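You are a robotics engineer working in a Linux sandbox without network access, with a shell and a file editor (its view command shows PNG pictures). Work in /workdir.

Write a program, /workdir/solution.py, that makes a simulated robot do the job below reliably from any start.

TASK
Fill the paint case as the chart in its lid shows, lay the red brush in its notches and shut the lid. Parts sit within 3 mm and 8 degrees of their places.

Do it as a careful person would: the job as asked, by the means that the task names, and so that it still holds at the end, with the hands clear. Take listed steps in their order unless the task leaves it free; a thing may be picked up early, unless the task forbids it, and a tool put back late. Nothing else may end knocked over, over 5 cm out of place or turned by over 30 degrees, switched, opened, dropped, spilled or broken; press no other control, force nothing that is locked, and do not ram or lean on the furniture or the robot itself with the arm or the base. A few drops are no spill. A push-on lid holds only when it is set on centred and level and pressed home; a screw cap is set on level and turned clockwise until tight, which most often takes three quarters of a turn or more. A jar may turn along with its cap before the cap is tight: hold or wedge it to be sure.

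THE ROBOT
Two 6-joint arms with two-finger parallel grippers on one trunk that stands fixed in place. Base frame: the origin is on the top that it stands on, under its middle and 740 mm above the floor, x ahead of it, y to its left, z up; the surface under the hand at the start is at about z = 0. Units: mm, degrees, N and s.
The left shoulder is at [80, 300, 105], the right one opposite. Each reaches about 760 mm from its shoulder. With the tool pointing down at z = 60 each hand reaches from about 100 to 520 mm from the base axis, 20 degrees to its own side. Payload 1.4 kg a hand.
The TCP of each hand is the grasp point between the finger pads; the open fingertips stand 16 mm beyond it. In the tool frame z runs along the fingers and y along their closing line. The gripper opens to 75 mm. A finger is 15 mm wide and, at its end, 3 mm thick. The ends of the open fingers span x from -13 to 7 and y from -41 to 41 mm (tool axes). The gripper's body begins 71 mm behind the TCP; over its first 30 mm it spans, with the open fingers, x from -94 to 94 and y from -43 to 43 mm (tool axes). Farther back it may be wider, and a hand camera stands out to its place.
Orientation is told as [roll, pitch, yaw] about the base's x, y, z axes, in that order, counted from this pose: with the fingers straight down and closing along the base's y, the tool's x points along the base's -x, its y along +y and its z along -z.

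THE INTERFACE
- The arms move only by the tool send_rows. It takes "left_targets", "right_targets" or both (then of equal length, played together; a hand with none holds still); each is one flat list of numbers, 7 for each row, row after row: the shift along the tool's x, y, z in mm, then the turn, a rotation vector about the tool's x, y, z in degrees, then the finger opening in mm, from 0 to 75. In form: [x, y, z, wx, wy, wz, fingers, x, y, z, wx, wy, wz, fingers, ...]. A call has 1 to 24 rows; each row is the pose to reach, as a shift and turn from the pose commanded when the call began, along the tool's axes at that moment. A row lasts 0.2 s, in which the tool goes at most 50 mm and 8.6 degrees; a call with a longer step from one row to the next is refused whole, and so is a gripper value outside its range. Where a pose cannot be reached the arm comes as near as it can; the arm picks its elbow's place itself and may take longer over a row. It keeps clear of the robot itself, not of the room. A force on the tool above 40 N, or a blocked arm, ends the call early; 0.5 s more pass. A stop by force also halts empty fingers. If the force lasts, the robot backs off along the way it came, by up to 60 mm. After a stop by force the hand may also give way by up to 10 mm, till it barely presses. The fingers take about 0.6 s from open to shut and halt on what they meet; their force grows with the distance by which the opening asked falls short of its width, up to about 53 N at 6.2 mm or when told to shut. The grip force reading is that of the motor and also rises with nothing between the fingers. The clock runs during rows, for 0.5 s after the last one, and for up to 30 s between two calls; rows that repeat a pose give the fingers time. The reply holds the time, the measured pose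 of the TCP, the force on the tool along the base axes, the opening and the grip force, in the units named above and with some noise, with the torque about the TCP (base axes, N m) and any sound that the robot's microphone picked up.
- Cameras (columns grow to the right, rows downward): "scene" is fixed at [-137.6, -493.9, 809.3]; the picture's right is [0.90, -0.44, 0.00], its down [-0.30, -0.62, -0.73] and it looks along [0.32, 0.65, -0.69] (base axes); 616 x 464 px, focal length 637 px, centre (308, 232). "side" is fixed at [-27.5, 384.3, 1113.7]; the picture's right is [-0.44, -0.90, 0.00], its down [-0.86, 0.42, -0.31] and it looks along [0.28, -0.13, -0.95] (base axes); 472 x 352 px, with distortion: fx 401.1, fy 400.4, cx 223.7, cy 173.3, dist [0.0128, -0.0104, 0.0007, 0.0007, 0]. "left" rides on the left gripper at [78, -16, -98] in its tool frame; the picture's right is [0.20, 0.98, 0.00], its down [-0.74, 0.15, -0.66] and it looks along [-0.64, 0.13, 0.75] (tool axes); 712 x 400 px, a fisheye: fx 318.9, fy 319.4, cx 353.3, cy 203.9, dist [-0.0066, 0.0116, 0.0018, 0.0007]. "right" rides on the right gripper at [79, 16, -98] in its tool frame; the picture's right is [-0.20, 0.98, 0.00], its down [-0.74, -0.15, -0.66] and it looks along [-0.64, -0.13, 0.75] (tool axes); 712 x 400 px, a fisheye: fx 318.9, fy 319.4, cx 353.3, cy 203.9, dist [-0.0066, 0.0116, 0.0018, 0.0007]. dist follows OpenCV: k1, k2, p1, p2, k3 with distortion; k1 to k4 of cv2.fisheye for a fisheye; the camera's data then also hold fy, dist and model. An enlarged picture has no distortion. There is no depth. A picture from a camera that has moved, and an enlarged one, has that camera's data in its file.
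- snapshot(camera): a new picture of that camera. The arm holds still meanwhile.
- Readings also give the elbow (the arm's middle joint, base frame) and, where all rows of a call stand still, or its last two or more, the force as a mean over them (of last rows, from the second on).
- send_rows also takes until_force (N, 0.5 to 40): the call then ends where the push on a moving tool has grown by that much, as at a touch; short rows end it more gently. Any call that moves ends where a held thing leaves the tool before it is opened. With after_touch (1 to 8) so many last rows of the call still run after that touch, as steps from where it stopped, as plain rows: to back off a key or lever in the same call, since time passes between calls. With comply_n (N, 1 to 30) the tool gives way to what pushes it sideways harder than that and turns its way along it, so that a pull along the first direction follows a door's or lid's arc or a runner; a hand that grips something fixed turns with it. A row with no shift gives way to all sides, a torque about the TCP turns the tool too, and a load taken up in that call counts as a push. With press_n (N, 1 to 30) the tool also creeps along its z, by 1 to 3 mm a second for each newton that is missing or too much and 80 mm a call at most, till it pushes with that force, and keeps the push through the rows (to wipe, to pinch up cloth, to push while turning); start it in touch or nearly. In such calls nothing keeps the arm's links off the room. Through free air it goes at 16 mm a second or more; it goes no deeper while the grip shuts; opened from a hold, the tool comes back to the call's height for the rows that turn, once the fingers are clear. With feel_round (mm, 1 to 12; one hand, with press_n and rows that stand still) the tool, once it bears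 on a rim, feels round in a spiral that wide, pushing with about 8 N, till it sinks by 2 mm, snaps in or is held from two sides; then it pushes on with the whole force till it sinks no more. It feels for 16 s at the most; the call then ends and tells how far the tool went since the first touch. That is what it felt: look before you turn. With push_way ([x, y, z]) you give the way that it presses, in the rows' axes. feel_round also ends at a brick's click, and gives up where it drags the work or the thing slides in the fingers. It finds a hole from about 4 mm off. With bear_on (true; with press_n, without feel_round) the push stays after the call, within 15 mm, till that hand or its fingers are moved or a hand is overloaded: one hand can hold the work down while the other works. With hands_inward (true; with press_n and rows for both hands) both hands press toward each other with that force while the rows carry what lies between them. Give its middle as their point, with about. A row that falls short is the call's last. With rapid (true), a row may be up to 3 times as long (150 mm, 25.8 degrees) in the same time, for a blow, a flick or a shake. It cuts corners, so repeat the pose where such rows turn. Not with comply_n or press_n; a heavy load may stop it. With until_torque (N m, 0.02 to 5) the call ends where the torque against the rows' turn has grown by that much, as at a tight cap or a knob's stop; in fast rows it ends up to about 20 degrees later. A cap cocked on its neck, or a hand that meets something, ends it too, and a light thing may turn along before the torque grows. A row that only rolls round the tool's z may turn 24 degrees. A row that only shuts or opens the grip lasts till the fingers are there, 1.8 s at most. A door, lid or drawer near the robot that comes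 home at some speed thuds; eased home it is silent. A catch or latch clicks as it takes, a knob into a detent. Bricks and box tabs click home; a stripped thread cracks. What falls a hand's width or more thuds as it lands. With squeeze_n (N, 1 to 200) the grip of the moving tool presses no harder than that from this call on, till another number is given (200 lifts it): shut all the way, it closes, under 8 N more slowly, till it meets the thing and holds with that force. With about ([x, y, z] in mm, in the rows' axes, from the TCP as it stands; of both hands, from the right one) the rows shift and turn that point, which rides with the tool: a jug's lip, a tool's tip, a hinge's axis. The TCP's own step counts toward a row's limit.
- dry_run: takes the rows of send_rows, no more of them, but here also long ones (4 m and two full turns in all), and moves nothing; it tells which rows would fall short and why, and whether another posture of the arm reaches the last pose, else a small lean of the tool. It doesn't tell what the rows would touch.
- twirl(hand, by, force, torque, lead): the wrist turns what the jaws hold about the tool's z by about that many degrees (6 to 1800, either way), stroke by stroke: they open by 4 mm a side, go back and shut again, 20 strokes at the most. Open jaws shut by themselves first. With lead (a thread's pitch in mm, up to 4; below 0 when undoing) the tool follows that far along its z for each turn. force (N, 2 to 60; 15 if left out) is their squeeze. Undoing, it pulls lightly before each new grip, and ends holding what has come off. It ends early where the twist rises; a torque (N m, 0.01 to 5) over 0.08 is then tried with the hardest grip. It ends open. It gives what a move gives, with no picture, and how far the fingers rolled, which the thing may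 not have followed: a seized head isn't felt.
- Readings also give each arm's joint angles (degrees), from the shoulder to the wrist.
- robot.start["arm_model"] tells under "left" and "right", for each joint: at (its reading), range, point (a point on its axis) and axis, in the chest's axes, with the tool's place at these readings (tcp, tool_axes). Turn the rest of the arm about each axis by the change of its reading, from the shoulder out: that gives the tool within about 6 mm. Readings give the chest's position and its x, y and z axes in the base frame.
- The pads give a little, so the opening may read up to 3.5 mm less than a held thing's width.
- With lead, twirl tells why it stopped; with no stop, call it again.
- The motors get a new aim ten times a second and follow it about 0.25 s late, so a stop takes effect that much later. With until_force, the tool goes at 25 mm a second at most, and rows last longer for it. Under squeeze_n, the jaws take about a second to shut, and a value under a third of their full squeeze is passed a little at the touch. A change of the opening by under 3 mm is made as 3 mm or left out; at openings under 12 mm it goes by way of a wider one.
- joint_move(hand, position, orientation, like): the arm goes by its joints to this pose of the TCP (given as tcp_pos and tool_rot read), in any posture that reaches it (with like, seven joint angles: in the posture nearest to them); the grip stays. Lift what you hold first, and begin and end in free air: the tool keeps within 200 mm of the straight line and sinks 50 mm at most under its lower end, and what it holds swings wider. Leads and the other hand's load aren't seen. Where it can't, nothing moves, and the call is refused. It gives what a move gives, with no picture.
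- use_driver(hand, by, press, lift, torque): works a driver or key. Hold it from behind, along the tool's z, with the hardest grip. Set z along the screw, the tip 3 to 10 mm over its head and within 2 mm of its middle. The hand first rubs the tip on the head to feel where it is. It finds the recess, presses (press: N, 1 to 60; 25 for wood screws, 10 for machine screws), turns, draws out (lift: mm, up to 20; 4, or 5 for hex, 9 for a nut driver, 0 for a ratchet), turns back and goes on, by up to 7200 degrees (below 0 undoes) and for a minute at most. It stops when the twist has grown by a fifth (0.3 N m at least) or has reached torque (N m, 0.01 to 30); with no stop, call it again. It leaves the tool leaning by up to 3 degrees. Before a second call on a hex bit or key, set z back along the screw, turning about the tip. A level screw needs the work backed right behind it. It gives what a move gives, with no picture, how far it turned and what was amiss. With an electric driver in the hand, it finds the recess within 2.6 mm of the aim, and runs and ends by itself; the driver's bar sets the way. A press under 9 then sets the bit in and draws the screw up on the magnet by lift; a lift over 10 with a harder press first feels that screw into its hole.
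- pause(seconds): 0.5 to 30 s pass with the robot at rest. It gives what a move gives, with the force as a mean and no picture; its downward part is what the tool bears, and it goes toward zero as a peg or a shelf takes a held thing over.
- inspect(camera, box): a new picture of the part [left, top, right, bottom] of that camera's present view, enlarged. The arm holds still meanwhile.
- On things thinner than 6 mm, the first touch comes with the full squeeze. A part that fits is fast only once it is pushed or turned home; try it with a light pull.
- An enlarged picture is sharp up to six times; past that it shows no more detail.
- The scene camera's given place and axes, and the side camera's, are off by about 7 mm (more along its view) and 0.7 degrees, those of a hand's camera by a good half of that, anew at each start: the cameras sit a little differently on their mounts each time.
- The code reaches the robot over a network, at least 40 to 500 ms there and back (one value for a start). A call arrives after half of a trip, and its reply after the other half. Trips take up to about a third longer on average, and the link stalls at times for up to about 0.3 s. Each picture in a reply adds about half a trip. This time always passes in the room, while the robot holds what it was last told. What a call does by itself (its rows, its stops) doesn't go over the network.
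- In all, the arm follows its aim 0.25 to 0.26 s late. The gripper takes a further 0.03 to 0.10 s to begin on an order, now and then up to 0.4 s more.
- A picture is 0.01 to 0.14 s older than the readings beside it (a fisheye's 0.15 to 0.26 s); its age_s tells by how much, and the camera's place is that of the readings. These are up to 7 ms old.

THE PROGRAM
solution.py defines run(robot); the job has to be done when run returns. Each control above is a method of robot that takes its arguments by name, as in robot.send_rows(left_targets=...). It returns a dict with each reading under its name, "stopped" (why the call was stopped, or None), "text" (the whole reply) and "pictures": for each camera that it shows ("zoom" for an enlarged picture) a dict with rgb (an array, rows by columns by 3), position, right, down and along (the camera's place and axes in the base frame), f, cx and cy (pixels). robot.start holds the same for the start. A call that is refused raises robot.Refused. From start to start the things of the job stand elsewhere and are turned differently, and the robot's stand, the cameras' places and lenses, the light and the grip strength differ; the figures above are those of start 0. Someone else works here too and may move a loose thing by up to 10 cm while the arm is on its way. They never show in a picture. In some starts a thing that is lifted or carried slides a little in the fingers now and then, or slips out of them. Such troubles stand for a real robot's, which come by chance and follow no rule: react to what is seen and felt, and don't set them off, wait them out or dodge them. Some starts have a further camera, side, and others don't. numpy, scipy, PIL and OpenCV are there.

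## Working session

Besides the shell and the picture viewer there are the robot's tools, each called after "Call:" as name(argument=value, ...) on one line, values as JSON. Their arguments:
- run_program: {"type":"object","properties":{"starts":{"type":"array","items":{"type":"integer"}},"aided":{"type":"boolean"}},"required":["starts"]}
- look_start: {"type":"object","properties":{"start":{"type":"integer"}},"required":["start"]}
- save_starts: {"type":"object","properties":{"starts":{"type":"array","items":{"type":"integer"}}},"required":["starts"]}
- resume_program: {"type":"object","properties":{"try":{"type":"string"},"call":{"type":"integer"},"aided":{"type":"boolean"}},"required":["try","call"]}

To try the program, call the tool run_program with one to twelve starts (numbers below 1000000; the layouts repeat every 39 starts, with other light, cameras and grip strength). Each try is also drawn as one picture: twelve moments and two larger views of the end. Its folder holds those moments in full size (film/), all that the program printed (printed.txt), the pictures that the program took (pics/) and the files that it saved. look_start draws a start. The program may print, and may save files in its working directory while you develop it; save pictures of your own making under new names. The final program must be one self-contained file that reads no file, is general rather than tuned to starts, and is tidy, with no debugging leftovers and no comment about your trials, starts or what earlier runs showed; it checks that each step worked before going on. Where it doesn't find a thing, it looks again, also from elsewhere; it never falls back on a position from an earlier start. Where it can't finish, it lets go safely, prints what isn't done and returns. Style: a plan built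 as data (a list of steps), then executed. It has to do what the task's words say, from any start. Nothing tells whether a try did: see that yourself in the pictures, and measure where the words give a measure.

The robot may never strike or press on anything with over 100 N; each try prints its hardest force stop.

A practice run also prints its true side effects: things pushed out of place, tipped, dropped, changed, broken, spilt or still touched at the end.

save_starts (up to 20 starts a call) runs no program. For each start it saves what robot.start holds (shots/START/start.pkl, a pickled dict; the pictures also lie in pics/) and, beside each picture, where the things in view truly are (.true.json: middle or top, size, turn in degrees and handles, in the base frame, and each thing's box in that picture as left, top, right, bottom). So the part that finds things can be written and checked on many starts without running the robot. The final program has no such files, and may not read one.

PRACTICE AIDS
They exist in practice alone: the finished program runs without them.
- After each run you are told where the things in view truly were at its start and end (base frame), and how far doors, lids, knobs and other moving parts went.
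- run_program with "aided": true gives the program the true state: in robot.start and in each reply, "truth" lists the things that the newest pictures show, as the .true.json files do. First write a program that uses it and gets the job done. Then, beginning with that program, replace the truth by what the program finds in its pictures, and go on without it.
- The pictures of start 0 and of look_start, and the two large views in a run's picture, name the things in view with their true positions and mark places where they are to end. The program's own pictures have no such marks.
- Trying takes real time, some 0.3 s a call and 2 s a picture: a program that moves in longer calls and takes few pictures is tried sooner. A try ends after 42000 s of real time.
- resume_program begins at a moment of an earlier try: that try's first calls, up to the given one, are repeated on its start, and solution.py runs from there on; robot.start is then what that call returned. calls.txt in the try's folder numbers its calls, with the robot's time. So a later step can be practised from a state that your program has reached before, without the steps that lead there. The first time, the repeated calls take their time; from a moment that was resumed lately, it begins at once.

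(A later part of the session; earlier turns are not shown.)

```bash
cd /workdir; cat src/70_survey.py
```

```text
# ---------------------------------------------------------------------------
# The steps of the job
# ---------------------------------------------------------------------------

def note_first_pictures(rig):
    for picture in rig.fixed.values():
        rig.scene.take_in(rig.hide_robot(picture))
    for arm in rig.arms.values():
        rig.scene.take_in(rig.hide_robot(arm.adopt(rig.robot.start["pictures"][arm.side]), arm), arm)


def raise_hands(rig):
    """Lift both hands above the height of any open lid."""
    for arm in rig.arms.values():
        space = Space(arm.side, [], OPEN)
        bearing, radius, _, heading = space.coordinates(arm.aim)[:4]
        arm.move(space.tools([(bearing, radius, 205, heading, -20, 0), (bearing, 220, 205, 0, -25, 0)]), OPEN, pace=3)
    rig.scan_fixed()


def find_the_case(rig):
    for _ in range(5):
        if rig.scene.case is None:
            rig.view(*rig.scene.hiding_places())


def read_the_chart(rig):
    scene = rig.scene
    for _ in range(4):
        unread = [k for k, readings in enumerate(scene.swatches) if not readings]
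        if unread:
            lid = lid_frame(scene.case, LID_OPEN)
            tray = apply(scene.case, grid(np.linspace(-100, 100, 4), (-40, 40), (TRAY_Z + 1,)))
            places = np.vstack([apply(lid, SWATCHES[unread] * (1, 1, 0) + (0, 0, LID_INNER - 1)), tray])
            normals = np.vstack([np.tile(-lid[:3, 2], (len(unread), 1)), np.tile((0, 0, 1), (len(tray), 1))])
            rig.view(places, np.r_[np.full(len(unread), 8 / len(unread)), np.ones(len(tray))], normals)


def sight_the_case(rig):
    """Once both hands have seen the case, they agree on where things are."""
    tray = apply(rig.scene.case, grid(np.linspace(-110, 110, 6), (-60, 0, 60), (TRAY_Z + 1,)))
    for side in [*SIDE] * 2:
        if side not in rig.reckoning.sighted:
            rig.view(tray, np.ones(len(tray)), least=4, sides=[side])


def search(rig, found, views=10):
    for _ in range(views):
        if found() or not rig.view(*rig.scene.hiding_places()):
            break


def find_the_parts(rig):
    search(rig, rig.scene.complete)


def look_round(rig, centres, views):
    """Look at what counts as an obstacle near these places only because it has not been seen."""
    table, places = rig.scene.table, Table.CELLS[::4, ::4]
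    nearness = ramp(norm(places[:, :, None] - np.array(centres) * (1, 1, 0)).min(-1), 300, 120)
    for _ in range(views):
        weights = nearness * (table.distance(places) < 0) * ramp(table.unseen[::4, ::4], 0.2, 0.8)
        if weights.sum() < 10 or not rig.view(places[weights > 0], weights[weights > 0], least=8):
            break


def round_the_lid(scene):
    return list(apply(scene.case, grid((-120, 0, 120), (-60, 150), (0,))))


def find_the_room(rig):
    look_round(rig, round_the_lid(rig.scene) + [part.pose[:3, 3] for part in rig.scene.lying()], 5)


def is_trapped(rig, part):
    """Whether a part lies near the lid, where no hand can get at it."""
    return (part.pose is not None and near_lid(rig.scene, part.pose)
            and best_grip(rig, part) < 0 and best_grip(rig, part, makeshift=True) < 2)


def clear_behind_lid(rig, trapped=None):
    """One hand holds the lid forward while the other looks behind it and fetches out what lies there."""
    scene = rig.scene
    behind = apply(scene.case, grid(np.linspace(-110, 110, 8), (112, 135, 160), (8,)))
    trapped = trapped or [pan for pan in scene.assignment().values() if is_trapped(rig, pan)]
    all_found = scene.complete()
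    if all_found and not trapped:
        return
    spot = behind[np.argmax(scene.table.at(scene.table.unseen, behind) - 0.002 * norm(behind - behind.mean(0)))]
    fork = best_hold(rig, trapped or [Pan(flat(*spot[:2], yaw_of(scene.case)), 0.0)])
    if fork is None:
        look_round(rig, round_the_lid(scene), 3)
        raise Setback("the lid cannot be held aside")
    helper = rig.arms[other(fork.arm.side)]
    try:
        take_lid(rig, fork)
        if not all_found:
            rig.view(behind, np.ones(len(behind)))
        for part in trapped + [pan for pan in scene.pans if pan not in trapped and under_lid(scene.case, pan.pose)]:
            if part in scene.lying() and (move := move_aside(rig, part)):
                pick(rig, part, move)
                set_down(rig, helper, move.goal)
    finally:
        with suppress(Setback):
            steady(rig, helper)
            rig.park(helper)
        leave_lid_open(rig, fork)
    if any(is_trapped(rig, part) for part in trapped):
        raise Setback("something is still out of reach behind the lid")


def under_lid(case, pose):
    x, y, _ = apply(inv(case), pose[:3, 3])
    return abs(x) < CASE_HALF[0] + 10 and 0 < y - HINGE[1] < 110


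def fetch(rig, wanted, goals):
    """Get the part that wanted() names into a hand that can bring it to a goal (in the case's frame)."""
    scene = rig.scene
    for arm in rig.arms.values():
        if arm.load and arm.load.part is wanted():
            return arm
        if arm.load:
            set_down(rig, arm)
    if wanted() is None:
        rig.look_again(lambda: wanted() is not None)
    for n in range(4):
        part = wanted()
        if part is None:
            clear_behind_lid(rig)
            continue
        direct = best_move(rig, part, scene.case @ goals)
        aside = None if direct and direct.rating > 0 else move_aside(rig, part, scene.case @ goals)
        if aside:
            pick(rig, part, aside)
            set_down(rig, aside.arm, aside.goal)
        elif direct:
            pick(rig, part, direct, lambda: wanted() is part)
            return direct.arm
        elif n > 0 and near_lid(scene, part.pose):
            clear_behind_lid(rig, [part])
        else:
            round_it = part.pose[:3, 3] + grid(np.linspace(-120, 120, 7), np.linspace(-120, 120, 7), (0,))
            rig.view(round_it, 0.1 + scene.table.at(scene.table.unseen, round_it))
    raise Setback("it is not found, or no hand can take it")


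def fill_well(rig, well):
    arm = fetch(rig, lambda: rig.scene.assignment().get(well), well_goals(well))
    try:
        seat_pan(rig, arm, well)
    except Awkward:
        set_down(rig, arm)
        raise


def lay_the_brush(rig):
    arm = fetch(rig, lambda: rig.scene.brush, BRUSH_GOALS)
    try:
        lay_in_notches(rig, arm)
    except Awkward:
        set_down(rig, arm)
        raise


def ease_lid_down(rig):
    """Turn the lid as far down as a hand can follow it, and slip the fingers off."""
    scene = rig.scene
    fork = next((fork for end in (LET_DOWN, 15.0, 35.0, 60.0) for fork in ways_to_fork(rig, end)), None)
    if fork is None:
        look_round(rig, round_the_lid(scene), 3)
        raise Setback("no hand can turn the lid")
    arm = fork.arm
    try:
        take_lid(rig, fork)
    except Setback:
        if scene.lid > 20:
            leave_lid_open(rig, fork)
            raise
    arm.at_lid, scene.lid = None, 0.0
    away = fork.drawn_back(scene.case, fork.end, 30)
    arm.move([away, raised(rig, arm, away, OPEN, (40.0, 20.0, 0.0))], OPEN, pace=0.8)


def shut_the_lid(rig):
    scene = rig.scene
    if scene.lid > 0:
        ease_lid_down(rig)
    top = apply(scene.case, loop(*CASE_HALF, HINGE[2] + LID_OUTER + 1, 30))
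    rig.view(top, np.ones(len(top)))


def withdraw(rig):
    for arm in rig.arms.values():
        if arm.load:
            set_down(rig, arm)
        rig.park(arm)


def steady(rig, arm):
    """After a setback: note whether the hand still holds its part, lift it clear and look round."""
    if arm.load and arm.width < arm.load.width - 4:
        rig.scene.lose(arm.load.part, arm.tool @ arm.load.held)
        arm.load = None
    if arm.tool[2, 3] < 60:
        arm.move(raised(rig, arm, arm.tool, arm.width, (70 - arm.tool[2, 3], 25.0, 12.0)),
                 None if arm.load else max(arm.opening, arm.width + 4))
        rig.glance(arm)


# ---------------------------------------------------------------------------
# The plan
# ---------------------------------------------------------------------------

@dataclass
class Step:
    """do(rig) is tried till done(scene) holds. A step without done only prepares others, and may be given up."""
    name: str
    do: object
    done: object = None
    tries: int = 3


PLAN = [
    Step("note what the first pictures show", note_first_pictures),
    Step("raise the hands", raise_hands),
    Step("find the case", find_the_case, lambda scene: scene.case is not None),
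    Step("let both hands sight the case", sight_the_case),
    Step("read the chart", read_the_chart, lambda scene: all(scene.swatches)),
    Step("find the pans and the brush", find_the_parts),
    Step("see how much room there is", find_the_room),
    Step("fetch out pans from behind the lid", clear_behind_lid),
    *(Step(f"fill well {k % 6 + 1} of the {('back', 'front')[k // 6]} row", partial(fill_well, well=k),
           lambda scene, k=k: k in scene.filled, tries=7) for k in range(len(WELLS))),
    Step("lay the brush in its notches", lay_the_brush, lambda scene: scene.brush_laid, tries=7),
    Step("shut the lid", shut_the_lid, lambda scene: scene.seen_shut, tries=5),
]


def attempt(rig, step):
    """Try a step once. Gives what went wrong, or None; the hands are then clear of the work again."""
    try:
        return step.do(rig)
    except Exception as setback:
        print(f"{step.name}: {setback}")
        isinstance(setback, Setback) or dbg('!!CRASH', __import__('traceback').format_exc())  #D
        for arm in rig.arms.values():
            if arm.tool[2, 3] < 90 and not isinstance(setback, Moved):
                arm.spoilt.append(arm.tool)
            with suppress(Exception):
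                steady(rig, arm)
        return setback


def execute(rig, plan):
    """Always work at the first step that is not done, be it one that has come undone. Gives those left."""
    tries, through = {step.name: step.tries for step in plan}, set()
    while left := [step for step in plan if not (step.done(rig.scene) if step.done else step.name in through)]:
        step = left[0]
        if tries[step.name] <= 0:
            break
        setback = attempt(rig, step)
        tries[step.name] -= 0.4 if isinstance(setback, Moved) else 1
        if setback is None or tries[step.name] <= 0:
            through.add(step.name)
    return left


def run(robot):
    rig = Rig(robot)
    left = [step.name for step in execute(rig, PLAN) if step.done]
    print("Not done: " + "; ".join(left) if left else "The case is filled, the brush laid in and the lid shut.")
    execute(rig, [Step("draw the hands back", withdraw)])
```

```bash
cd /workdir; cat src/50_arm.py src/64_lid.py
```

```text
# ---------------------------------------------------------------------------
# Driving one arm
# ---------------------------------------------------------------------------

class Setback(Exception):
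    """A step did not go as planned; it may be tried again after a fresh look."""


class Moved(Setback):
    """Something is not where it was, and the plan for it has to be made anew."""

    def __init__(self, what):
        super().__init__(f"{what} was not where it had been")


class Blocked(Setback):
    """No clear way was found."""


class Awkward(Setback):
    """A part is held in a way that does not serve, and has to be put down and taken anew."""


RIGHT_MOUNT = from_vector([78.5, 16.2, -97.8, -29.5, -36.28, 96.85])
MOUNT = {"right": RIGHT_MOUNT, "left": np.diag([1, -1, 1, 1.0]) @ RIGHT_MOUNT @ np.diag([-1, 1, 1, 1.0])}
OPEN = 75.0


def finger_hulls(opening):
    """Convex pieces of the gripper, in the tool frame."""
    hulls = [np.array([(x, s * (opening / 2 + y), z) for z, front, back, thick in pair
                       for x in (front, back) for y in (0, thick)])
             for s in (1, -1) for pair in zip(FINGER, FINGER[1:])]
    return hulls + [grid((-96, 15), (-62, 62), (-56, -75))]


def offset_by(side, tools, offsets):
    return links_of(side, joints_of(side, tools) + offsets)[3]


class Reckoning:
    """A Kalman filter for both arms' joint offsets and for the case's x, y and yaw, which tie the two together."""

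    SLOTS = {"left": slice(0, 6), "right": slice(6, 12)}
    SPREAD = np.r_[np.tile((2.0, 1.3, 1.3, 2.3, 2.0, 2.0), 2), 0, 0, 0]
    DRIFT, UNKNOWN = np.r_[np.zeros(12), 0.7, 0.7, 0.2], np.r_[np.zeros(12), 300, 300, 60]
    NOISE = np.array([1.8, 1.8, 0.7, 0.25, 0.25, 0.3])

    def __init__(self):
        self.state, self.covariance = np.zeros(15), np.diag(self.SPREAD ** 2 + self.UNKNOWN ** 2)
        self.sighted = set()

    @property
    def case(self):
        return flat(*self.state[12:])

    def learn(self, side, read, in_tool, fit_covariance, is_case):
        """Take in a thing that lies flat on the table, as a hand at the reading saw it."""
        slot, rows = self.SLOTS[side], slice(0, 6) if is_case else slice(2, 5)
        seen = offset_by(side, read, self.state[slot]) @ in_tool

        def faults(state):
            meant = frame(rot(2, state[..., 14]), state[..., 12:] * (1, 1, 0)) if is_case else level(seen)
            return to_vector(inv(meant) @ offset_by(side, read, state[..., slot]) @ in_tool)[..., rows]

        def update(state, covariance, limit):
            fault = faults(state)
            slopes = (faults(state + 0.1 * np.eye(15)) - fault).T / 0.1
            spread = slopes @ covariance @ slopes.T + (9 * fit_covariance + np.diag(self.NOISE ** 2))[rows, rows]
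            if fault @ np.linalg.solve(spread, fault) > limit:
                return False
            gain = covariance @ slopes.T @ np.linalg.inv(spread)
            self.state, self.covariance = state - gain @ fault, covariance - gain @ slopes @ covariance
            return True

        wander = self.DRIFT.copy()
        wander[slot] = 0.05 * self.SPREAD[slot]
        covariance = self.covariance + np.diag(wander ** 2)
        if not is_case:
            update(self.state, covariance, 60)
        elif not (self.sighted and update(self.state, covariance, 30)):
            # The case has been moved, perhaps a while ago, so what it has taught is doubted again.
            self.sighted.clear()
            update(np.r_[self.state[:12], seen[:2, 3], yaw_of(seen)],
                   covariance + np.diag((0.3 * self.SPREAD) ** 2 + self.UNKNOWN ** 2), 60)
        self.sighted |= {side} if is_case else set()


class Arm:
    """Poses given to and taken from an arm are true ones: the readings, corrected by learned joint offsets."""

    def __init__(self, robot, side, reckoning):
        self.robot, self.side, self.reckoning = robot, side, reckoning
        self.gain, self.mount, self.mount_known = np.ones(3, np.float32), MOUNT[side], False
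        self.take_readings(robot.start)
        self.sent, self.opening = self.read, min(self.width, OPEN)
        self.load, self.at_lid, self.spoilt = None, None, []
        self.lens = self.adopt(robot.start["pictures"][side])

    def take_readings(self, reply):
        roll, pitch, yaw = reply[self.side + "_tool_rot"]
        self.read = frame(rot(2, yaw) @ rot(1, pitch) @ rot(0, roll) @ TOOL_DOWN, reply[self.side + "_tcp_pos"])
        self.width = reply[self.side + "_width"]

    @property
    def offsets(self):
        return self.reckoning.state[Reckoning.SLOTS[self.side]]

    @property
    def tool(self):
        return offset_by(self.side, self.read, self.offsets)

    @property
    def aim(self):
        return offset_by(self.side, self.sent, self.offsets)

    def shadow(self):
        """The strip of table under the arm."""
        base = arm_base(self.side)
        x, y = self.tool[:2, 3] - base[:2]
        return block(flat(*base[:2], np.degrees(np.arctan2(y, x))), (-90, -70, 0), (np.hypot(x, y), 70, 1))

    def hide_load(self, picture, pad):
        picture.hide(apply(inv(self.mount), self.load.part.block(self.load.held, pad).corners()), 1)

    def load_balls(self):
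        return None if self.load is None else self.load.balls()

    def balls(self, tool=None):
        return arm_balls(self.side, joints_of(self.side, self.tool if tool is None else tool), self.width,
                         self.load_balls())

    def move(self, tools=None, opening=None, pace=1.0, rest=1, **options):
        """Pass through the tool frames; pace 1 is 10 mm or 2 degrees a row. opening may be given for each frame."""
        opening = np.clip(self.opening if opening is None else opening, 0, OPEN)
        rows, openings = [self.sent], np.atleast_1d(opening)
        if tools is not None:
            corners = np.concatenate([[self.sent], offset_by(self.side, np.reshape(tools, (-1, 4, 4)), -self.offsets)])
            legs = to_vector(inv(corners[:-1]) @ corners[1:])
            times = np.r_[0, np.cumsum(np.maximum(norm(legs[:, :3]) / 10, norm(legs[:, 3:]) / 2) / pace + 1e-6)]
            places = np.interp(np.linspace(0, times[-1], int(times[-1]) + 2)[1:], times, np.arange(len(times)))
            leg = np.minimum(places.astype(int), len(legs) - 1)
            rows = list(corners[leg] @ from_vector(legs[leg] * (places - leg)[:, None]))
            openings = np.interp(places, np.arange(1, len(times)), np.broadcast_to(opening, len(legs)))
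        self.play(rows + rows[-1:] * rest, np.r_[openings, [openings[-1]] * rest], **options)

    def play(self, rows, openings, **options):
        """Send poses, in the arm's own reckoning, one to a row."""
        for first in range(0, len(rows), 24):
            part, self.opening = np.array(rows[first:first + 24]), openings[first:first + 24][-1]
            targets = np.column_stack([to_vector(inv(self.sent) @ part), openings[first:first + 24]])
            reply = self.robot.send_rows(**{self.side + "_targets": targets.ravel().tolist()}, **options)
            self.take_readings(reply)
            astray = norm(self.read[:3, 3] - part[-1, :3, 3]) > 25
            self.sent = self.read if reply["stopped"] or astray else part[-1]
            if reply["stopped"] or astray:
                raise Setback(reply["stopped"] or f"the {self.side} arm fell short of its aim")
            if self.load and self.width < self.load.width - 4:
                raise Setback(f"the {self.load.part.NAME} left the {self.side} hand")

    def settle(self, tool, way=(0, 0, -6.0)):
        """Arrive along the way with every joint turning, so that play and friction are taken up alike each time."""
        end = joints_of(self.side, tool)
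        lead = joints_of(self.side, shift(*np.negative(way)) @ tool) - end
        lead = np.where(np.abs(lead) < 0.02, 1, np.sign(lead)) * np.maximum(np.abs(lead), (0.8, 0.6, 0.6, 1.1, 1.1, 1.1))
        start = links_of(self.side, end + lead)[3]
        count = int(max(norm(start[:3, 3] - self.aim[:3, 3]) / 15, norm(to_vector(inv(self.aim) @ start)[3:]) / 4)) + 1
        tools = [*between(self.aim, start, np.arange(1, count + 1) / count),
                 *links_of(self.side, end + np.outer((1, 0.65, 0.3, 0, 0), lead))[3]]
        self.play(list(offset_by(self.side, np.array(tools), -self.offsets)), np.full(len(tools), self.opening))

    def follow(self, tools, openings, stride):
        """Go along tool frames, so many at a time, making up for how far the arm has sagged or trailed so far."""
        for first in range(0, len(tools), stride):
            lag = np.clip(self.aim[:3, 3] - self.tool[:3, 3], -12, 12)
            self.move(shift(*lag) @ np.array(tools[first:first + stride]), openings[first:first + stride], pace=0.7)

    def lower(self, point, height, up):
        """Sink, by the readings, till a point in the tool's frame is down at a height along up."""
        for _ in range(3):
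            left = apply(self.tool, point) @ up - height
            if left < 0.7:
                break
            self.move(shift(*-min(left, 8.0) * up) @ self.aim, pace=0.3)

    def look(self, at=None, half_width=200):
        """An enlarged picture from the hand's camera round a point, with the fingers marked as hidden."""
        self.lens.pose = self.tool @ self.mount
        middle = self.lens.centre if at is None else self.lens.pixels(np.array([at]))[0]
        half = np.minimum(half_width, self.lens.size / 2)
        middle = np.clip(middle, half, self.lens.size - half)
        box = np.round(np.r_[middle - half, middle + half]).astype(int).tolist()
        return self.adopt(self.robot.inspect(camera=self.side, box=box)["pictures"]["zoom"])

    def glance(self):
        return self.adopt(self.robot.snapshot(camera=self.side)["pictures"][self.side])

    def adopt(self, data):
        picture = Picture(data, self.gain)
        self.gain = picture.gain
        if not self.mount_known:
            self.find_mount(picture)
        self.place(picture)
        for hull in finger_hulls(self.width):
            picture.hide(apply(inv(self.mount), hull), picture.focal[0] * (0.002 if self.mount_known else 0.04))
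        return picture

    def place(self, picture):
        """Give a picture the camera's present pose, and how far that may be off."""
        picture.pose, slot = self.tool @ self.mount, Reckoning.SLOTS[self.side]
        nudged = offset_by(self.side, self.read, self.offsets + 0.1 * np.eye(6)) @ self.mount
        slopes = to_vector(inv(picture.pose) @ nudged).T / 0.1
        spread = np.sqrt(np.diag(slopes @ self.reckoning.covariance[slot, slot] @ slopes.T))
        picture.slack, picture.skew = 0.6 * norm(spread[:3]), np.radians(0.8 + 0.35 * norm(spread[3:]))

    def find_mount(self, picture):
        """Find where the camera really sits on the hand from how it sees the open fingers."""
        if self.width < 55:
            return
        picture.pose = MOUNT[self.side]
        reaches = np.array((14, 9, 6, 4, 3, 2, 2)) * max(1, picture.focal[0] / 450)
        fits = [fit_edges(picture, shift(*picture.pose[:3, :3] @ seed), lambda eye: finger_edges(self.width), reaches,
                          (4, 4, 4, 0.4, 0.4, 0.4), HERE) for seed in grid((-3, 3), (0,), (-5, 5))]
        best = max(fits, key=lambda fit: fit.found)
        if best.share > 0.78 and best.shown > 60:
            self.mount, self.mount_known = inv(best.pose) @ picture.pose, True

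    def learn(self, picture, fit, is_case):
        """Refine the joint offsets from a thing that lies flat on the table; moves picture and fit along."""
        in_tool = inv(self.tool) @ fit.pose
        self.reckoning.learn(self.side, self.read, in_tool, fit.covariance, is_case)
        self.place(picture)
        fit.pose = self.tool @ in_tool


# ---------------------------------------------------------------------------
# Turning the lid
# ---------------------------------------------------------------------------

OVERLAP, PLAY, LET_DOWN = 17.0, 9.0, -4.0


def fork_frame(x, flip, slope, slant, angle):
    """The tool frame, in the case's, and the opening that put the lid's edge between the fingers.

    The fingers point along a lid of the angle slope, turned sideways by slant. Over the last degrees the
    lower one stays above the case's rim and slides out from under the lid; angles below 0 draw it on.
    """
    edge = apply(lid_frame(HERE, max(angle, 0)), (x, -LID_LENGTH, LID_INNER))
    axes = frame(rot(0, -slope), edge)
    skew, thick = np.radians(slope - max(angle, 0)), LID_OUTER - LID_INNER
    depth = OVERLAP + thick * max(0.0, -np.sin(skew))
    outer = PLAY + max(thick * np.cos(skew), thick / np.cos(skew) + depth * np.tan(skew))
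    inner = max(min(0.0, depth * np.tan(skew)) - PLAY * ramp(angle, 80, LID_OPEN), outer - 3 - OPEN)
    opening, tip = min(OPEN, outer - inner), apply(axes, (0, depth, inner))
    if tip[2] < TRAY_Z + 4:
        tip[1:] = edge[1] + (edge[2] - TRAY_Z - 4) / np.tan(np.radians(slope)) + 3 * min(angle, 0), TRAY_Z + 4
    r = axes[:3, :3] @ rot(2, slant) @ rot(0, -90) @ rot(2, 90 + 90 * flip)
    return frame(r, tip + axes[:3, 2] * opening / 2) @ shift(z=-TIP_Z), opening


@dataclass
class Fork:
    """A way to turn the lid with its edge loosely between the open fingers, so that it can neither fall nor slam.

    first and last are the fingers' slope and slant with the lid open and at the angle end.
    """
    arm: Arm
    x: float
    flip: int
    first: np.ndarray
    last: np.ndarray
    end: float

    def at(self, angle):
        slope, slant = self.last + (self.first - self.last) * ramp(angle, max(self.end, 0), LID_OPEN)
        return fork_frame(self.x, self.flip, slope, slant, angle)

    def sweep(self, case, start, end, step):
        angles = np.linspace(start, end, int(abs(end - start) / step) + 2)
        tools, openings = zip(*map(self.at, angles))
        return angles, case @ np.array(tools), np.array(openings)

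    def drawn_back(self, case, angle, distance):
        slope = self.first[0] if angle == LID_OPEN else self.last[0]
        return case @ shift(*rot(0, -slope) @ (0, -distance, 0)) @ self.at(angle)[0]


def lid_shell(case, angle):
    """The lid as a hollow tray with its tab."""
    lid, (x, y) = lid_frame(case, max(angle, 0)), (CASE_HALF[0], -LID_LENGTH)
    return [block(lid, low, high) for low, high in (
        ((-x, y, 13), (x, 0, LID_OUTER)), ((-x, y, LID_INNER), (x, y + 7, LID_OUTER)),
        ((-x, y, LID_INNER), (7 - x, 0, LID_OUTER)), ((x - 7, y, LID_INNER), (x, 0, LID_OUTER)),
        ((-19, y - 13, 8), (19, y, LID_OUTER + 1)))]


def rate_fork_frames(rig, space, angle, tools, openings):
    """How well a hand can stand at these frames with the lid at the angle; -inf if not at all."""
    room = joint_room(joints_of(space.side, tools))
    gaps = np.full(len(tools), -99.0)
    gaps[room > 4] = space.gaps(shift(z=8 * (angle < 20)) @ tools[room > 4])
    for k in np.flatnonzero(gaps > 2):
        gaps[k] = min(gaps[k], 8 + Space(space.side, lid_shell(rig.scene.case, angle), openings[k]).gaps(tools[k])[0])
    return np.where(gaps > 2, np.minimum(gaps, 12) + 0.4 * np.minimum(room, 14), -np.inf)


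def ways_to_fork(rig, end, sides=tuple(SIDE)):
    """Forks that can turn the lid from open to the angle, best first."""
    scene, found = rig.scene, []
    slants = np.arange(-60, 61, 15)
    starts = grid((47, 55, 65, 75, 88, 100, 112), slants)
    ends = grid([slope for slope in (30, 37, 45, 55, 65, 75) if abs(slope - max(end, 0)) <= 55], slants)
    for side in sides:
        arm, mate = rig.arms[side], rig.arms[other(side)]
        space = Space(side, scene.low_blocks() + [scene.table], OPEN, None, mate.balls(rig.berth(mate)))

        def best(x, flip, options, angle):
            tools, openings = zip(*(fork_frame(x, flip, *option, angle) for option in options))
            ratings = rate_fork_frames(rig, space, angle, scene.case @ np.array(tools), openings)
            ratings -= 0.06 * np.abs(options[:, 1]) + 0.002 * np.maximum(np.abs(options[:, 0] - angle) - 15, 0) ** 2
            return [(ratings[k], options[k]) for k in np.argsort(-ratings)[:2] if ratings[k] > -np.inf]

        for x, flip in itertools.product((-104, -90, 90, 104) + (-50, 50) * (end > 20), (-1, 1)):
            firsts = best(x, flip, starts, LID_OPEN)
            for (a, first), (b, last) in itertools.product(firsts, best(x, flip, ends, end) if firsts else []):
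                fork = Fork(arm, x, flip, first, last, end)
                stops = [(LID_OPEN, fork.drawn_back(scene.case, LID_OPEN, 40), OPEN),
                         *list(zip(*fork.sweep(scene.case, LID_OPEN, end, 14)))[1:-1]]
                worst = min(rate_fork_frames(rig, space, angle, tool[None], [opening])[0] for angle, tool, opening in stops)
                if worst > -np.inf:
                    found.append((a + b + worst, fork))
                    break
    return [fork for _, fork in sorted(found, key=lambda pair: -pair[0])]


def take_lid(rig, fork):
    """Put the fingers round the open lid's edge and ease it forward."""
    arm, scene, case = fork.arm, rig.scene, rig.scene.case
    rig.park(rig.arms[other(arm.side)])
    rig.travel(arm, fork.drawn_back(case, LID_OPEN, 40), OPEN, wary=True)
    rig.glance(arm)
    if shifted(case, scene.case):
        raise Moved("the case")
    arm.follow([fork.drawn_back(scene.case, LID_OPEN, distance) for distance in (33, 16, 0)], [OPEN] * 3, 1)
    turn_lid(rig, fork, 95.0)
    if not feels_lid(arm):
        raise Setback("the lid is not between the fingers")
    turn_lid(rig, fork, fork.end)


def turn_lid(rig, fork, angle):
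    arm, scene = fork.arm, rig.scene
    angles, tools, openings = fork.sweep(scene.case, scene.lid, angle, 2.0)
    reached = -1
    try:
        arm.follow(tools, openings, 10)
    except Setback:
        reached = np.argmin(norm(tools[:, :3, 3] - arm.tool[:3, 3]))
        raise
    finally:
        arm.at_lid, scene.lid = tools[reached], max(angles[reached], 0)


def feels_lid(arm):
    """Whether the lid is between the fingers."""
    opening = arm.opening
    arm.move(opening=0, squeeze_n=4)
    width = arm.width
    arm.move(opening=opening)
    dbg('lid width', width)  #D
    return width > 8


def leave_lid_open(rig, fork):
    arm, scene = fork.arm, rig.scene
    if arm.at_lid is not None:
        try:
            turn_lid(rig, fork, LID_OPEN)
        finally:
            arm.at_lid, scene.lid = None, LID_OPEN
        arm.move([fork.drawn_back(scene.case, LID_OPEN, distance) for distance in (0, 40)], OPEN)
        rig.glance(arm)


def imagine_held_lid(rig, fork, question):
    """The answer to a question about the scene, if the lid were held by this fork."""
    fork.arm.at_lid, rig.scene.lid = rig.scene.case @ fork.at(fork.end)[0], fork.end
    try:
        return question()
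    finally:
        fork.arm.at_lid, rig.scene.lid = None, LID_OPEN


def best_hold(rig, parts):
    """The fork that leaves the other hand the best grips on parts behind the lid, or None."""
    def grips_left(fork, makeshift):
        return imagine_held_lid(rig, fork, lambda: [max(20 + best_grip(rig, part, makeshift), 0) for part in parts])

    forks = [(0.03 * angle - 0.4 * rank, fork) for side, angle in itertools.product(SIDE, (55.0, 30.0))
             for rank, fork in enumerate(ways_to_fork(rig, angle, [side]))]
    best, best_rating = None, 0.0
    for makeshift in (False, True):
        for liking, fork in forks:
            grips = grips_left(fork, makeshift) if liking > 0 or not makeshift else [0]
            if any(grips) and sum(grips) + liking > best_rating:
                best, best_rating = fork, sum(grips) + liking
        if best_rating > 21 * len(parts):
            break
    return best
```

```bash
cd /workdir; cat dev/harness.py dev/replay.py dev/rec.py dev/ctx.py dev/pm.py; cat src/45_table.py
```

```text
# ---- development harness (not part of the solution) ----
import pickle, time, traceback, sys
np.set_printoptions(precision=1, suppress=True, linewidth=200)
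class Proxy:
    def __init__(s, robot):
        s._r = robot; s.Refused = robot.Refused; s.log = []; s.npic = 0; s.t0 = time.time(); s.clock = 0; s.inside = 0
        s.start = robot.start; s._note('start', {}, robot.start)
    def _note(s, name, kw, r):
        s.log.append((name, kw, {k: ({c: {a: b for a, b in p.items() if a != 'rgb'} for c, p in v.items()} if k == 'pictures' else v) for k, v in r.items() if k != 'text' or r.get('stopped')}))
        s.npic += bool(r.get('pictures')); s.clock = r.get('clock', s.clock)
        if r.get('truth') and r.get('pictures'): s.now = r['truth']
        if r.get('stopped'): dbg('STOP', name, r['stopped'][:200])
        for l in r.get('text', '').split('\n'):
            if 'sound' in l or 'heard' in l: dbg('SOUND', l[:150])
    def __getattr__(s, name):
        def call(**kw):
            t = time.time(); r = getattr(s._r, name)(**kw); s.inside += time.time() - t; s._note(name, kw, r); return r
        return call
PX = None; DBG = []; DEPTH = [0]
def dbg(*a):
    DBG.append('[%d p%d t%d] ' % ((len(PX.log) - 1, PX.npic - 1, PX.clock) if PX else (0, 0, 0)) + ' ' * DEPTH[0] + ' '.join(str(x) for x in a))
    if globals().get('LIVE'): print(DBG[-1])
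def wrapm(cls, name, after):
    f = getattr(cls, name) if not isinstance(cls, dict) else cls[name]
    def g(*a, **k):
        r = f(*a, **k); after(r, *a, **k); return r
    if isinstance(cls, dict): cls[name] = g
    else: setattr(cls, name, g)
def short(x):
    if isinstance(x, np.ndarray) and x.shape == (4, 4): return '(%.0f %.0f %.0f y%.0f t%.0f)' % (*x[:3, 3], yaw_of(x), min(tilt_of(x), 180 - tilt_of(x)))
    if isinstance(x, Arm): return x.side
    if isinstance(x, (Pan, Brush)): return x.NAME + short(x.pose)
    if isinstance(x, Move): return 'Move(%.1f %s w%.0f %s ->%s)' % (x.rating, x.arm.side, x.grip.width, short(x.grip.tool), short(x.goal))
    if isinstance(x, Fork): return 'Fork(%s)' % ' '.join(short(v) for v in vars(x).values())
    if isinstance(x, Step): return x.name
    if isinstance(x, (int, str, bool)) or x is None: return str(x)
    if isinstance(x, float): return '%.1f' % x
    if isinstance(x, (list, tuple)): return '[%s%s]' % (' '.join(short(v) for v in x[:2]), ' +%d' % (len(x) - 2) if len(x) > 2 else '')
    return ''
def trace(cls, name):
    if name not in (cls if isinstance(cls, dict) else vars(cls)): return
    f = getattr(cls, name) if not isinstance(cls, dict) else cls[name]
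    def g(*a, **k):
        dbg(name, *filter(None, [short(v) for v in (*a, *k.values())])); DEPTH[0] += 1; t = time.process_time(); n = len(DBG)
        try:
            r = f(*a, **k)
            note = ('= ' + short(r) if r is not None else '') + (' (%.0fs cpu)' % (time.process_time() - t) if time.process_time() - t > 3 and len(DBG) == n else '')
            if len(DBG) == n: DBG[-1] += ' ' + note
            elif r is not None and short(r): dbg(note)
            return r
        except Exception as e:
            if not getattr(e, 'told', 0): dbg('!!', type(e).__name__, e); e.told = 1
            raise
        finally: DEPTH[0] -= 1
    if isinstance(cls, dict): cls[name] = g
    else: setattr(cls, name, g)
def terr(pose, name):
    T = [t for t in getattr(PX, 'now', []) if t['name'] == name]
    if pose is None or not T: return None
    t = min(T, key=lambda t: norm(pose[:2, 3] - t['centre'][:2]))
    return int(norm(pose[:2, 3] - t['centre'][:2])), int(round(wrap(yaw_of(pose) - t['yaw'], 180 if name == 'paint pan' else 360)))
def _took(r, sc, picture, arm=None):
    dbg('pic', arm.side if arm else 'fixed', 'case', None if r is None else ('%.2f' % r.share, terr(r.pose, 'paint case')), 'pans', len(sc.pans), 'as', len(sc.assignment()), 'chart', sum(map(bool, sc.swatches)), 'brush', terr(sc.brush.pose, 'watercolour brush') if sc.brush is not None else '-', arm.offsets if arm else '')
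wrapm(Scene, 'take_in', _took)
for _n in ('attempt pick set_down put_aside seat_pan confirm_seat confirm_brush lay_in_notches move_aside clear_behind_lid best_hold look_round ease_lid_down take_lid turn_lid leave_lid_open steady let_go ' + globals().get('MORE', '')).split(): trace(globals(), _n)
for _n in 'view look_again scan_fixed travel'.split(): trace(Rig, _n)
wrapm(Rig, '__init__', lambda r, rig, robot: globals().__setitem__('RIG', rig))
_run = run
def run(robot):
    global PX
    PX = Proxy(robot)
    try: _run(PX)
    except Exception: traceback.print_exc(file=sys.stdout); dbg(traceback.format_exc())
    finally:
        print('calls', len(PX.log), 'pics', PX.npic, 'clock', PX.clock, 'real %.0f' % (time.time() - PX.t0), 'robot %.0f' % PX.inside)
        if not globals().get('LIVE'):
            pickle.dump(PX.log, open('log.pkl', 'wb')); open('dbg.txt', 'w').write('\n'.join(DBG) + '\n')
"""replay(run, upto) -> namespace with RIG after replaying logged replies; own=True uses the run's own solution.py"""
import sys,glob,pickle,os,time,cv2,numpy as np
class End(BaseException): pass
def folder(run):
    r,_,s=str(run).partition("_"); return sorted(glob.glob("/workdir/runs/%03d_%s"%(int(r),"start"+s if s else "*")))[0]
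def load(run):
    d=folder(run); L=pickle.load(open(d+'/log.pkl','rb'))
    files=sorted(glob.glob(d+'/pics/*.png'),key=lambda f:(int(os.path.basename(f).split('_')[0]),f)); k=0
    first=[f for f in files if os.path.basename(f).startswith('000_')]; rest=[f for f in files if f not in first]
    for c,p in L[0][2]['pictures'].items(): p['file']=d+'/pics/000_%s.png'%c
    for n,kw,r in L[1:]:
        for c,p in r.get('pictures',{}).items(): p['file']=rest[k]; k+=1
    return L
def full(r):
    r=dict(r); r['pictures']={c:dict(p,rgb=cv2.imread(p['file'])[...,::-1].copy()) for c,p in r.get('pictures',{}).items()}; r.setdefault('text',''); return r
class Replay:
    class Refused(Exception): pass
    def __init__(s,run,upto=10**9): s.L=load(run); s.k=0; s.upto=upto; s.start=full(s.L[0][2])
    def __getattr__(s,name):
        def call(**kw):
            s.k+=1
            if s.k>s.upto or s.k>=len(s.L): raise End()
            if s.L[s.k][0]!=name: print('DIVERGED at',s.k,name,s.L[s.k][0]); raise End()
            return full(s.L[s.k][2])
        return call
def space(own=None,live=False):
    G={'__name__':'sol'}
    if own: exec(compile(open(folder(own)+'/solution.py').read(),'sol','exec'),G)
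    else:
        for f in sorted(glob.glob('/workdir/src/*.py'))+['/workdir/dev/harness.py']: exec(compile(open(f).read(),f,'exec'),G)
    G['LIVE']=live
    return G
def replay(run,upto=10**9,own=False,live=False,G=None):
    G=G or space(run if own else None,live); G['PX']=G['Proxy'](Replay(run,upto))
    try: G['_run'](G['PX'])
    except End: pass
    return G
"""rec.py RUN: replay own solution; record the hand pictures' contexts -> /tmp/rec_RUN.pkl"""
import sys; sys.path.insert(0,'/workdir/dev')
from replay import *
run=sys.argv[1]; G=space(run); OBS=[]; CTX={}
A=G['Arm']; ll=A.learn
def learn(arm,picture,fit,*a,**k):
    OBS.append(dict(k=G['PX']._r.k,side=arm.side,read=arm.read.copy(),in_tool=G['inv'](arm.tool)@fit.pose,cov=fit.covariance,share=fit.share,found=fit.found,caller=sys._getframe(1).f_code.co_name,is_case=k['is_case'],offsets=arm.offsets.copy(),mount=arm.mount,truth=getattr(G['PX'],'now',None)))
    return ll(arm,picture,fit,*a,**k)
A.learn=learn
ad=A.adopt
def adopt(arm,data):
    p=ad(arm,data); R=G.get('RIG')
    if R is not None:
        sc=R.scene
        CTX[G['PX']._r.k]=dict(side=arm.side,tool=arm.tool,mount=arm.mount,known=arm.mount_known,width=arm.width,gain=p.gain,slack=p.slack,skew=p.skew,held=None if arm.load is None else arm.load.held.copy(),gripped=None if arm.load is None else arm.load.gripped.copy(),case=sc.case,filled=list(sc.filled),lid=sc.lid,brush=sc.brush and sc.brush.pose,pans=[q.pose for q in sc.pans],colours=[q.colour for q in sc.pans],truth=getattr(G['PX'],'now',None))
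    return p
A.adopt=adopt
replay(run,int(sys.argv[2]) if len(sys.argv)>2 else 10**9,G=G); pickle.dump((OBS,CTX),open('/tmp/rec_%s.pkl'%run,'wb'))
from lib import *
from replay import load, full
_C={}
def ctx(run,k):
    """Picture (fingers hidden) and context of call k"""
    if run not in _C: _C[run]=(load(run),pickle.load(open('/tmp/rec_%s.pkl'%run,'rb'))[1])
    L,C=_C[run]; c=C[k]; data=list(full(L[k][2])['pictures'].values())[0]
    p=Picture(data,c['gain']); p.pose=c['tool']@c['mount']
    for hull in finger_hulls(c['width']): p.hide(apply(inv(c['mount']),hull),p.focal[0]*0.002)
    return p,c
def crop(p,P,half=90,scale=4,pts=(),stretch=True):
    u=p.pixels(np.array([P]))[0].astype(int); x0,y0=np.clip(u-half,0,p.size-2*half)
    im=p.rgb[y0:y0+2*half,x0:x0+2*half]
    if stretch: im=255*np.clip(im/np.percentile(im,97),0,1)**.8
    im=cv2.resize(np.clip(im,0,255).astype(np.uint8),None,fx=scale,fy=scale,interpolation=cv2.INTER_CUBIC)
    for Q,c in pts:
        for v in p.pixels(Q):
            if (abs(v)<5000).all(): cv2.circle(im,tuple(np.round(((v-(x0,y0)+.5)*scale-.5)*16).astype(int).tolist()),20,c,-1,cv2.LINE_AA,4)
    return im
"""pm.py RUN cols width call... : montage of the pictures of these log calls"""
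import sys; sys.path.insert(0,'/workdir/dev')
from replay import *
L=load(sys.argv[1]); cols,w=int(sys.argv[2]),int(sys.argv[3]); ims=[]
for a in sys.argv[4:]:
    ks=range(int(a.split('-')[0]),int(a.split('-')[1])+1) if '-' in a else [int(a)]
    for k in ks:
        for c,p in L[k][2].get('pictures',{}).items():
            i=cv2.imread(p['file']); i=cv2.resize(i,(w,int(i.shape[0]*w/i.shape[1])),interpolation=cv2.INTER_AREA); cv2.putText(i,str(k),(4,18),0,.6,(0,0,255),2); ims.append(i)
h=max(i.shape[0] for i in ims); M=np.zeros((h*-(-len(ims)//cols),w*cols,3),np.uint8)
for k,i in enumerate(ims): M[(k//cols)*h:(k//cols)*h+i.shape[0],(k%cols)*w:(k%cols+1)*w]=i
cv2.imwrite('/workdir/view/m.png',M)


# ---------------------------------------------------------------------------
# The table top
# ---------------------------------------------------------------------------

def disc(radius):
    return cv2.getStructuringElement(cv2.MORPH_ELLIPSE, (2 * int(round(radius)) + 1,) * 2)


class Table:
    """A map of where the top was seen bare. As an obstacle, it is every wide patch that was not.

    Beyond the top's outline those are walls; within it, the leaflet, which leans back from its long front edge.
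    """

    STEP = 5.0
    XS, YS = np.arange(-450, 950, STEP), np.arange(-950, 950, STEP)
    CELLS = grid(XS, YS, (0,)).reshape(len(XS), len(YS), 3)
    TALL, WIDE, LEAN = 275.0, 150.0, 0.44
    top = np.inf

    def __init__(self):
        self.bare = np.zeros(self.CELLS.shape[:2], bool)
        self.unseen = np.ones(self.bare.shape)
        self.lean = np.zeros(3)
        self.to_tall = self.to_wall = self.to_edge = np.zeros(self.bare.shape)

    def add(self, picture, blockers):
        """Note the bare table that a picture shows, and where it shows something else."""
        green = cv2.morphologyEx(np.uint8(picture.kinds[GREEN] > 0.5), cv2.MORPH_CLOSE, disc(2))
        sure = cv2.erode(green, disc(0.7 * picture.skew * picture.focal[0]))
        pixels = picture.pixels(self.CELLS)
        shown = picture.shows(pixels) & (picture.doubt(self.CELLS) < 40)
        cells, pixels = self.CELLS[shown], pixels[shown]
        bare = np.zeros(self.bare.shape, np.uint8)
        bare[shown] = picture.sample(pixels, sure)
        self.bare |= cv2.erode(bare, disc(picture.slack / self.STEP)) > 0
        plain = ramp(picture.sharpness(cells), 0.35, 0.7) * in_sight(cells, picture.pose[:3, 3], blockers)
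        self.unseen[shown] *= 1 - plain * np.where(picture.sample(pixels, green) > 0, 0.98, 0.65)

    def under(self, boxes, margin):
        mask = np.zeros(self.bare.shape, np.uint8)
        for box in boxes:
            corners = (box.corners()[:, 1::-1] - (self.YS[0], self.XS[0])) / self.STEP
            cv2.fillConvexPoly(mask, cv2.convexHull(np.round(corners).astype(np.int32)), 1)
        return cv2.dilate(mask, disc(margin / self.STEP)) > 0

    def update(self, known):
        """Work the distances out anew; known are boxes that account for what is not bare."""
        _, labels, stats, _ = cv2.connectedComponentsWithStats(np.uint8(self.bare))
        low = self.bare & (stats[labels, cv2.CC_STAT_AREA] * self.STEP ** 2 > 4000) | self.under(known, 15)
        table = cv2.fillConvexPoly(np.zeros(low.shape, np.uint8), cv2.convexHull(cv2.findNonZero(np.uint8(low))), 1)
        room = np.maximum.accumulate(table[::-1])[::-1]
        doubtful = np.uint8(~low & (room == table))
        wide = cv2.morphologyEx(doubtful, cv2.MORPH_OPEN, disc(self.WIDE / 2 / self.STEP))
        tall = doubtful & cv2.dilate(wide, disc(0.22 * self.WIDE / self.STEP))
        self.to_tall, self.to_wall, self.to_edge = self._signed(1 - tall), self._signed(room), self._signed(table)
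        foot = (self.to_tall < 0) & (self.to_tall > -8) & (self.to_edge > 15) & (self.unseen < 0.6)
        self.lean = self.LEAN * self._across(self.CELLS[foot])

    def _across(self, cells):
        """The way, from the robot, across a long straight row of these cells; zero if there is none."""
        ways = rot(2, np.arange(-58, 59, 2)) @ (1.0, 0, 0)
        counts = [np.convolve(np.histogram(cells @ way, np.arange(0, 1000, 5))[0], np.ones(3)).max() for way in ways]
        return ways[np.argmax(np.convolve(counts, np.ones(5), "same"))] * (max(counts) * self.STEP > 270)

    def _signed(self, free):
        inside, outside = (cv2.distanceTransform(mask, cv2.DIST_L2, 5) for mask in (free, 1 - free))
        return self.STEP * (inside - outside)

    def at(self, values, points):
        index = (points[..., :2] - (self.XS[0], self.YS[0])) / self.STEP + 0.5
        index = np.clip(index, 0, np.subtract(values.shape, 1)).astype(int)
        return values[index[..., 0], index[..., 1]]

    def distance(self, points):
        foot = points - self.lean * np.clip(points[..., 2:], 0, self.TALL)
        beside = np.maximum(self.at(self.to_tall, points), 0.9 * self.at(self.to_tall, foot))
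        above = points[..., 2] - self.TALL
        tall = np.where((beside > 0) & (above > 0), np.hypot(beside, above), np.maximum(beside, above))
        return np.minimum(tall, self.at(self.to_wall, points))
```

```bash
cd /workdir; f(){ awk -F'[][ ]' -v A=$2 -v B=$3 '{k=$2+0} (k>=A&&k<=B)' runs/022_start$1/dbg.txt|cut -c1-170; }; f 39 455 485; python dev/pm.py 22_39 3 520 462-480; ls /tmp/rec_22*
```

```text
[456 p202 t874]   confirm_seat left pan(334 203 6 y-175 t1) 9
[457 p203 t874]    lodged 3 [ 0.6 -0.2 -0.1  0.4 -0.6 -0.4]
[457 p203 t874]    lodged 4 [ 0.2 -0.2 -0.1  0.3  0.2 -0.1]
[457 p203 t874]    lodged 8 [ 0.8 -0.2  0.1 -0.2 -2.  -0. ]
[457 p203 t874]    lodged 9 [ 0.3  0.1  0.1 -0.3 -0.4 -0.6]
[457 p203 t874] attempt fill well 5 of the front row
[457 p203 t874]  pick pan(253 470 0 y90 t0) Move(21.2 left w36 (1 -0 24 y180 t10) ->(300 200 6 y5 t0))
[457 p203 t874]   travel left (253 471 84 y-90 t10) 52.0 
[459 p204 t879]   pic left case None pans 5 as 2 chart 12 brush (5, 1) [ 0.9  0.2  0.2  0.4 -0.5  2.9]
[460 p205 t879]   colour [0.17 0.16 0.15] [0.17 0.16 0.15] 3.183583035010871
[462 p206 t882]   colour [0.17 0.15 0.14] [0.17 0.16 0.15] 4.073911845962644
[462 p206 t882]   close [-0.2 -0.3  0.   0.8 -0.4 -0.1] [ 0.9  0.2  0.2  0.3 -0.5  2.9]
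[465 p206 t888]  seat_pan left 10
[465 p206 t888]   travel left (301 200 60 y-175 t10) True
[467 p207 t892]    pic left case ('0.91', (6, 1)) pans 5 as 2 chart 12 brush (5, 1) [ 0.9  0.1  0.1  0.2 -0.8  3. ]
[469 p208 t896]   pic left case ('0.90', (5, 1)) pans 5 as 2 chart 12 brush (5, 1) [ 1.   0.1  0.1  0.2 -0.7  3. ]
[470 p209 t896]     load 0.78/122 slipped 0.78/148
[470 p209 t896]   gaps [13.   2.2] h 8.0 pan [-11.8   1.6  12.3  -0.2  21.5   0.4] held [-16.   -0.2  33.5] 
[472 p210 t902]     load 0.78/149 slipped 0.78/149
[472 p210 t902]   gaps [2.9 3.2] h 2.9 pan [-2.3  2.6  5.5  4.4  5.5 -0. ] held [-16.   -0.2  33.7] 
[476 p211 t908]   gaps [-3.3 -2.8] h -2.7 pan [ 4.  -3.4 -0.2  4.5  5.1 -0.3] held [-16.   -0.2  33.7] sunk
[478 p212 t910]     load 0.77/149 slipped 0.77/149
[478 p212 t910]   gaps [-2.5 -2.6] h 9.3 pan [ 3.2 -3.2 11.7  4.3  5.1 -0.2] held [-16.   -0.1  33.7] 
[480 p213 t914]     load 0.79/149 slipped 0.79/149
[480 p213 t914]   gaps [1.6 3.9] h 5.2 pan [-1.   3.3  7.9  4.6  5.6 -0.1] held [-16.   -0.2  33.8] 
[484 p214 t920]   gaps [-3.8 -2.7] h -3.0 pan [ 4.4 -3.3 -0.4  4.7  5.7 -0. ] held [-16.   -0.2  33.8] sunk
/tmp/rec_22_63.pkl
```

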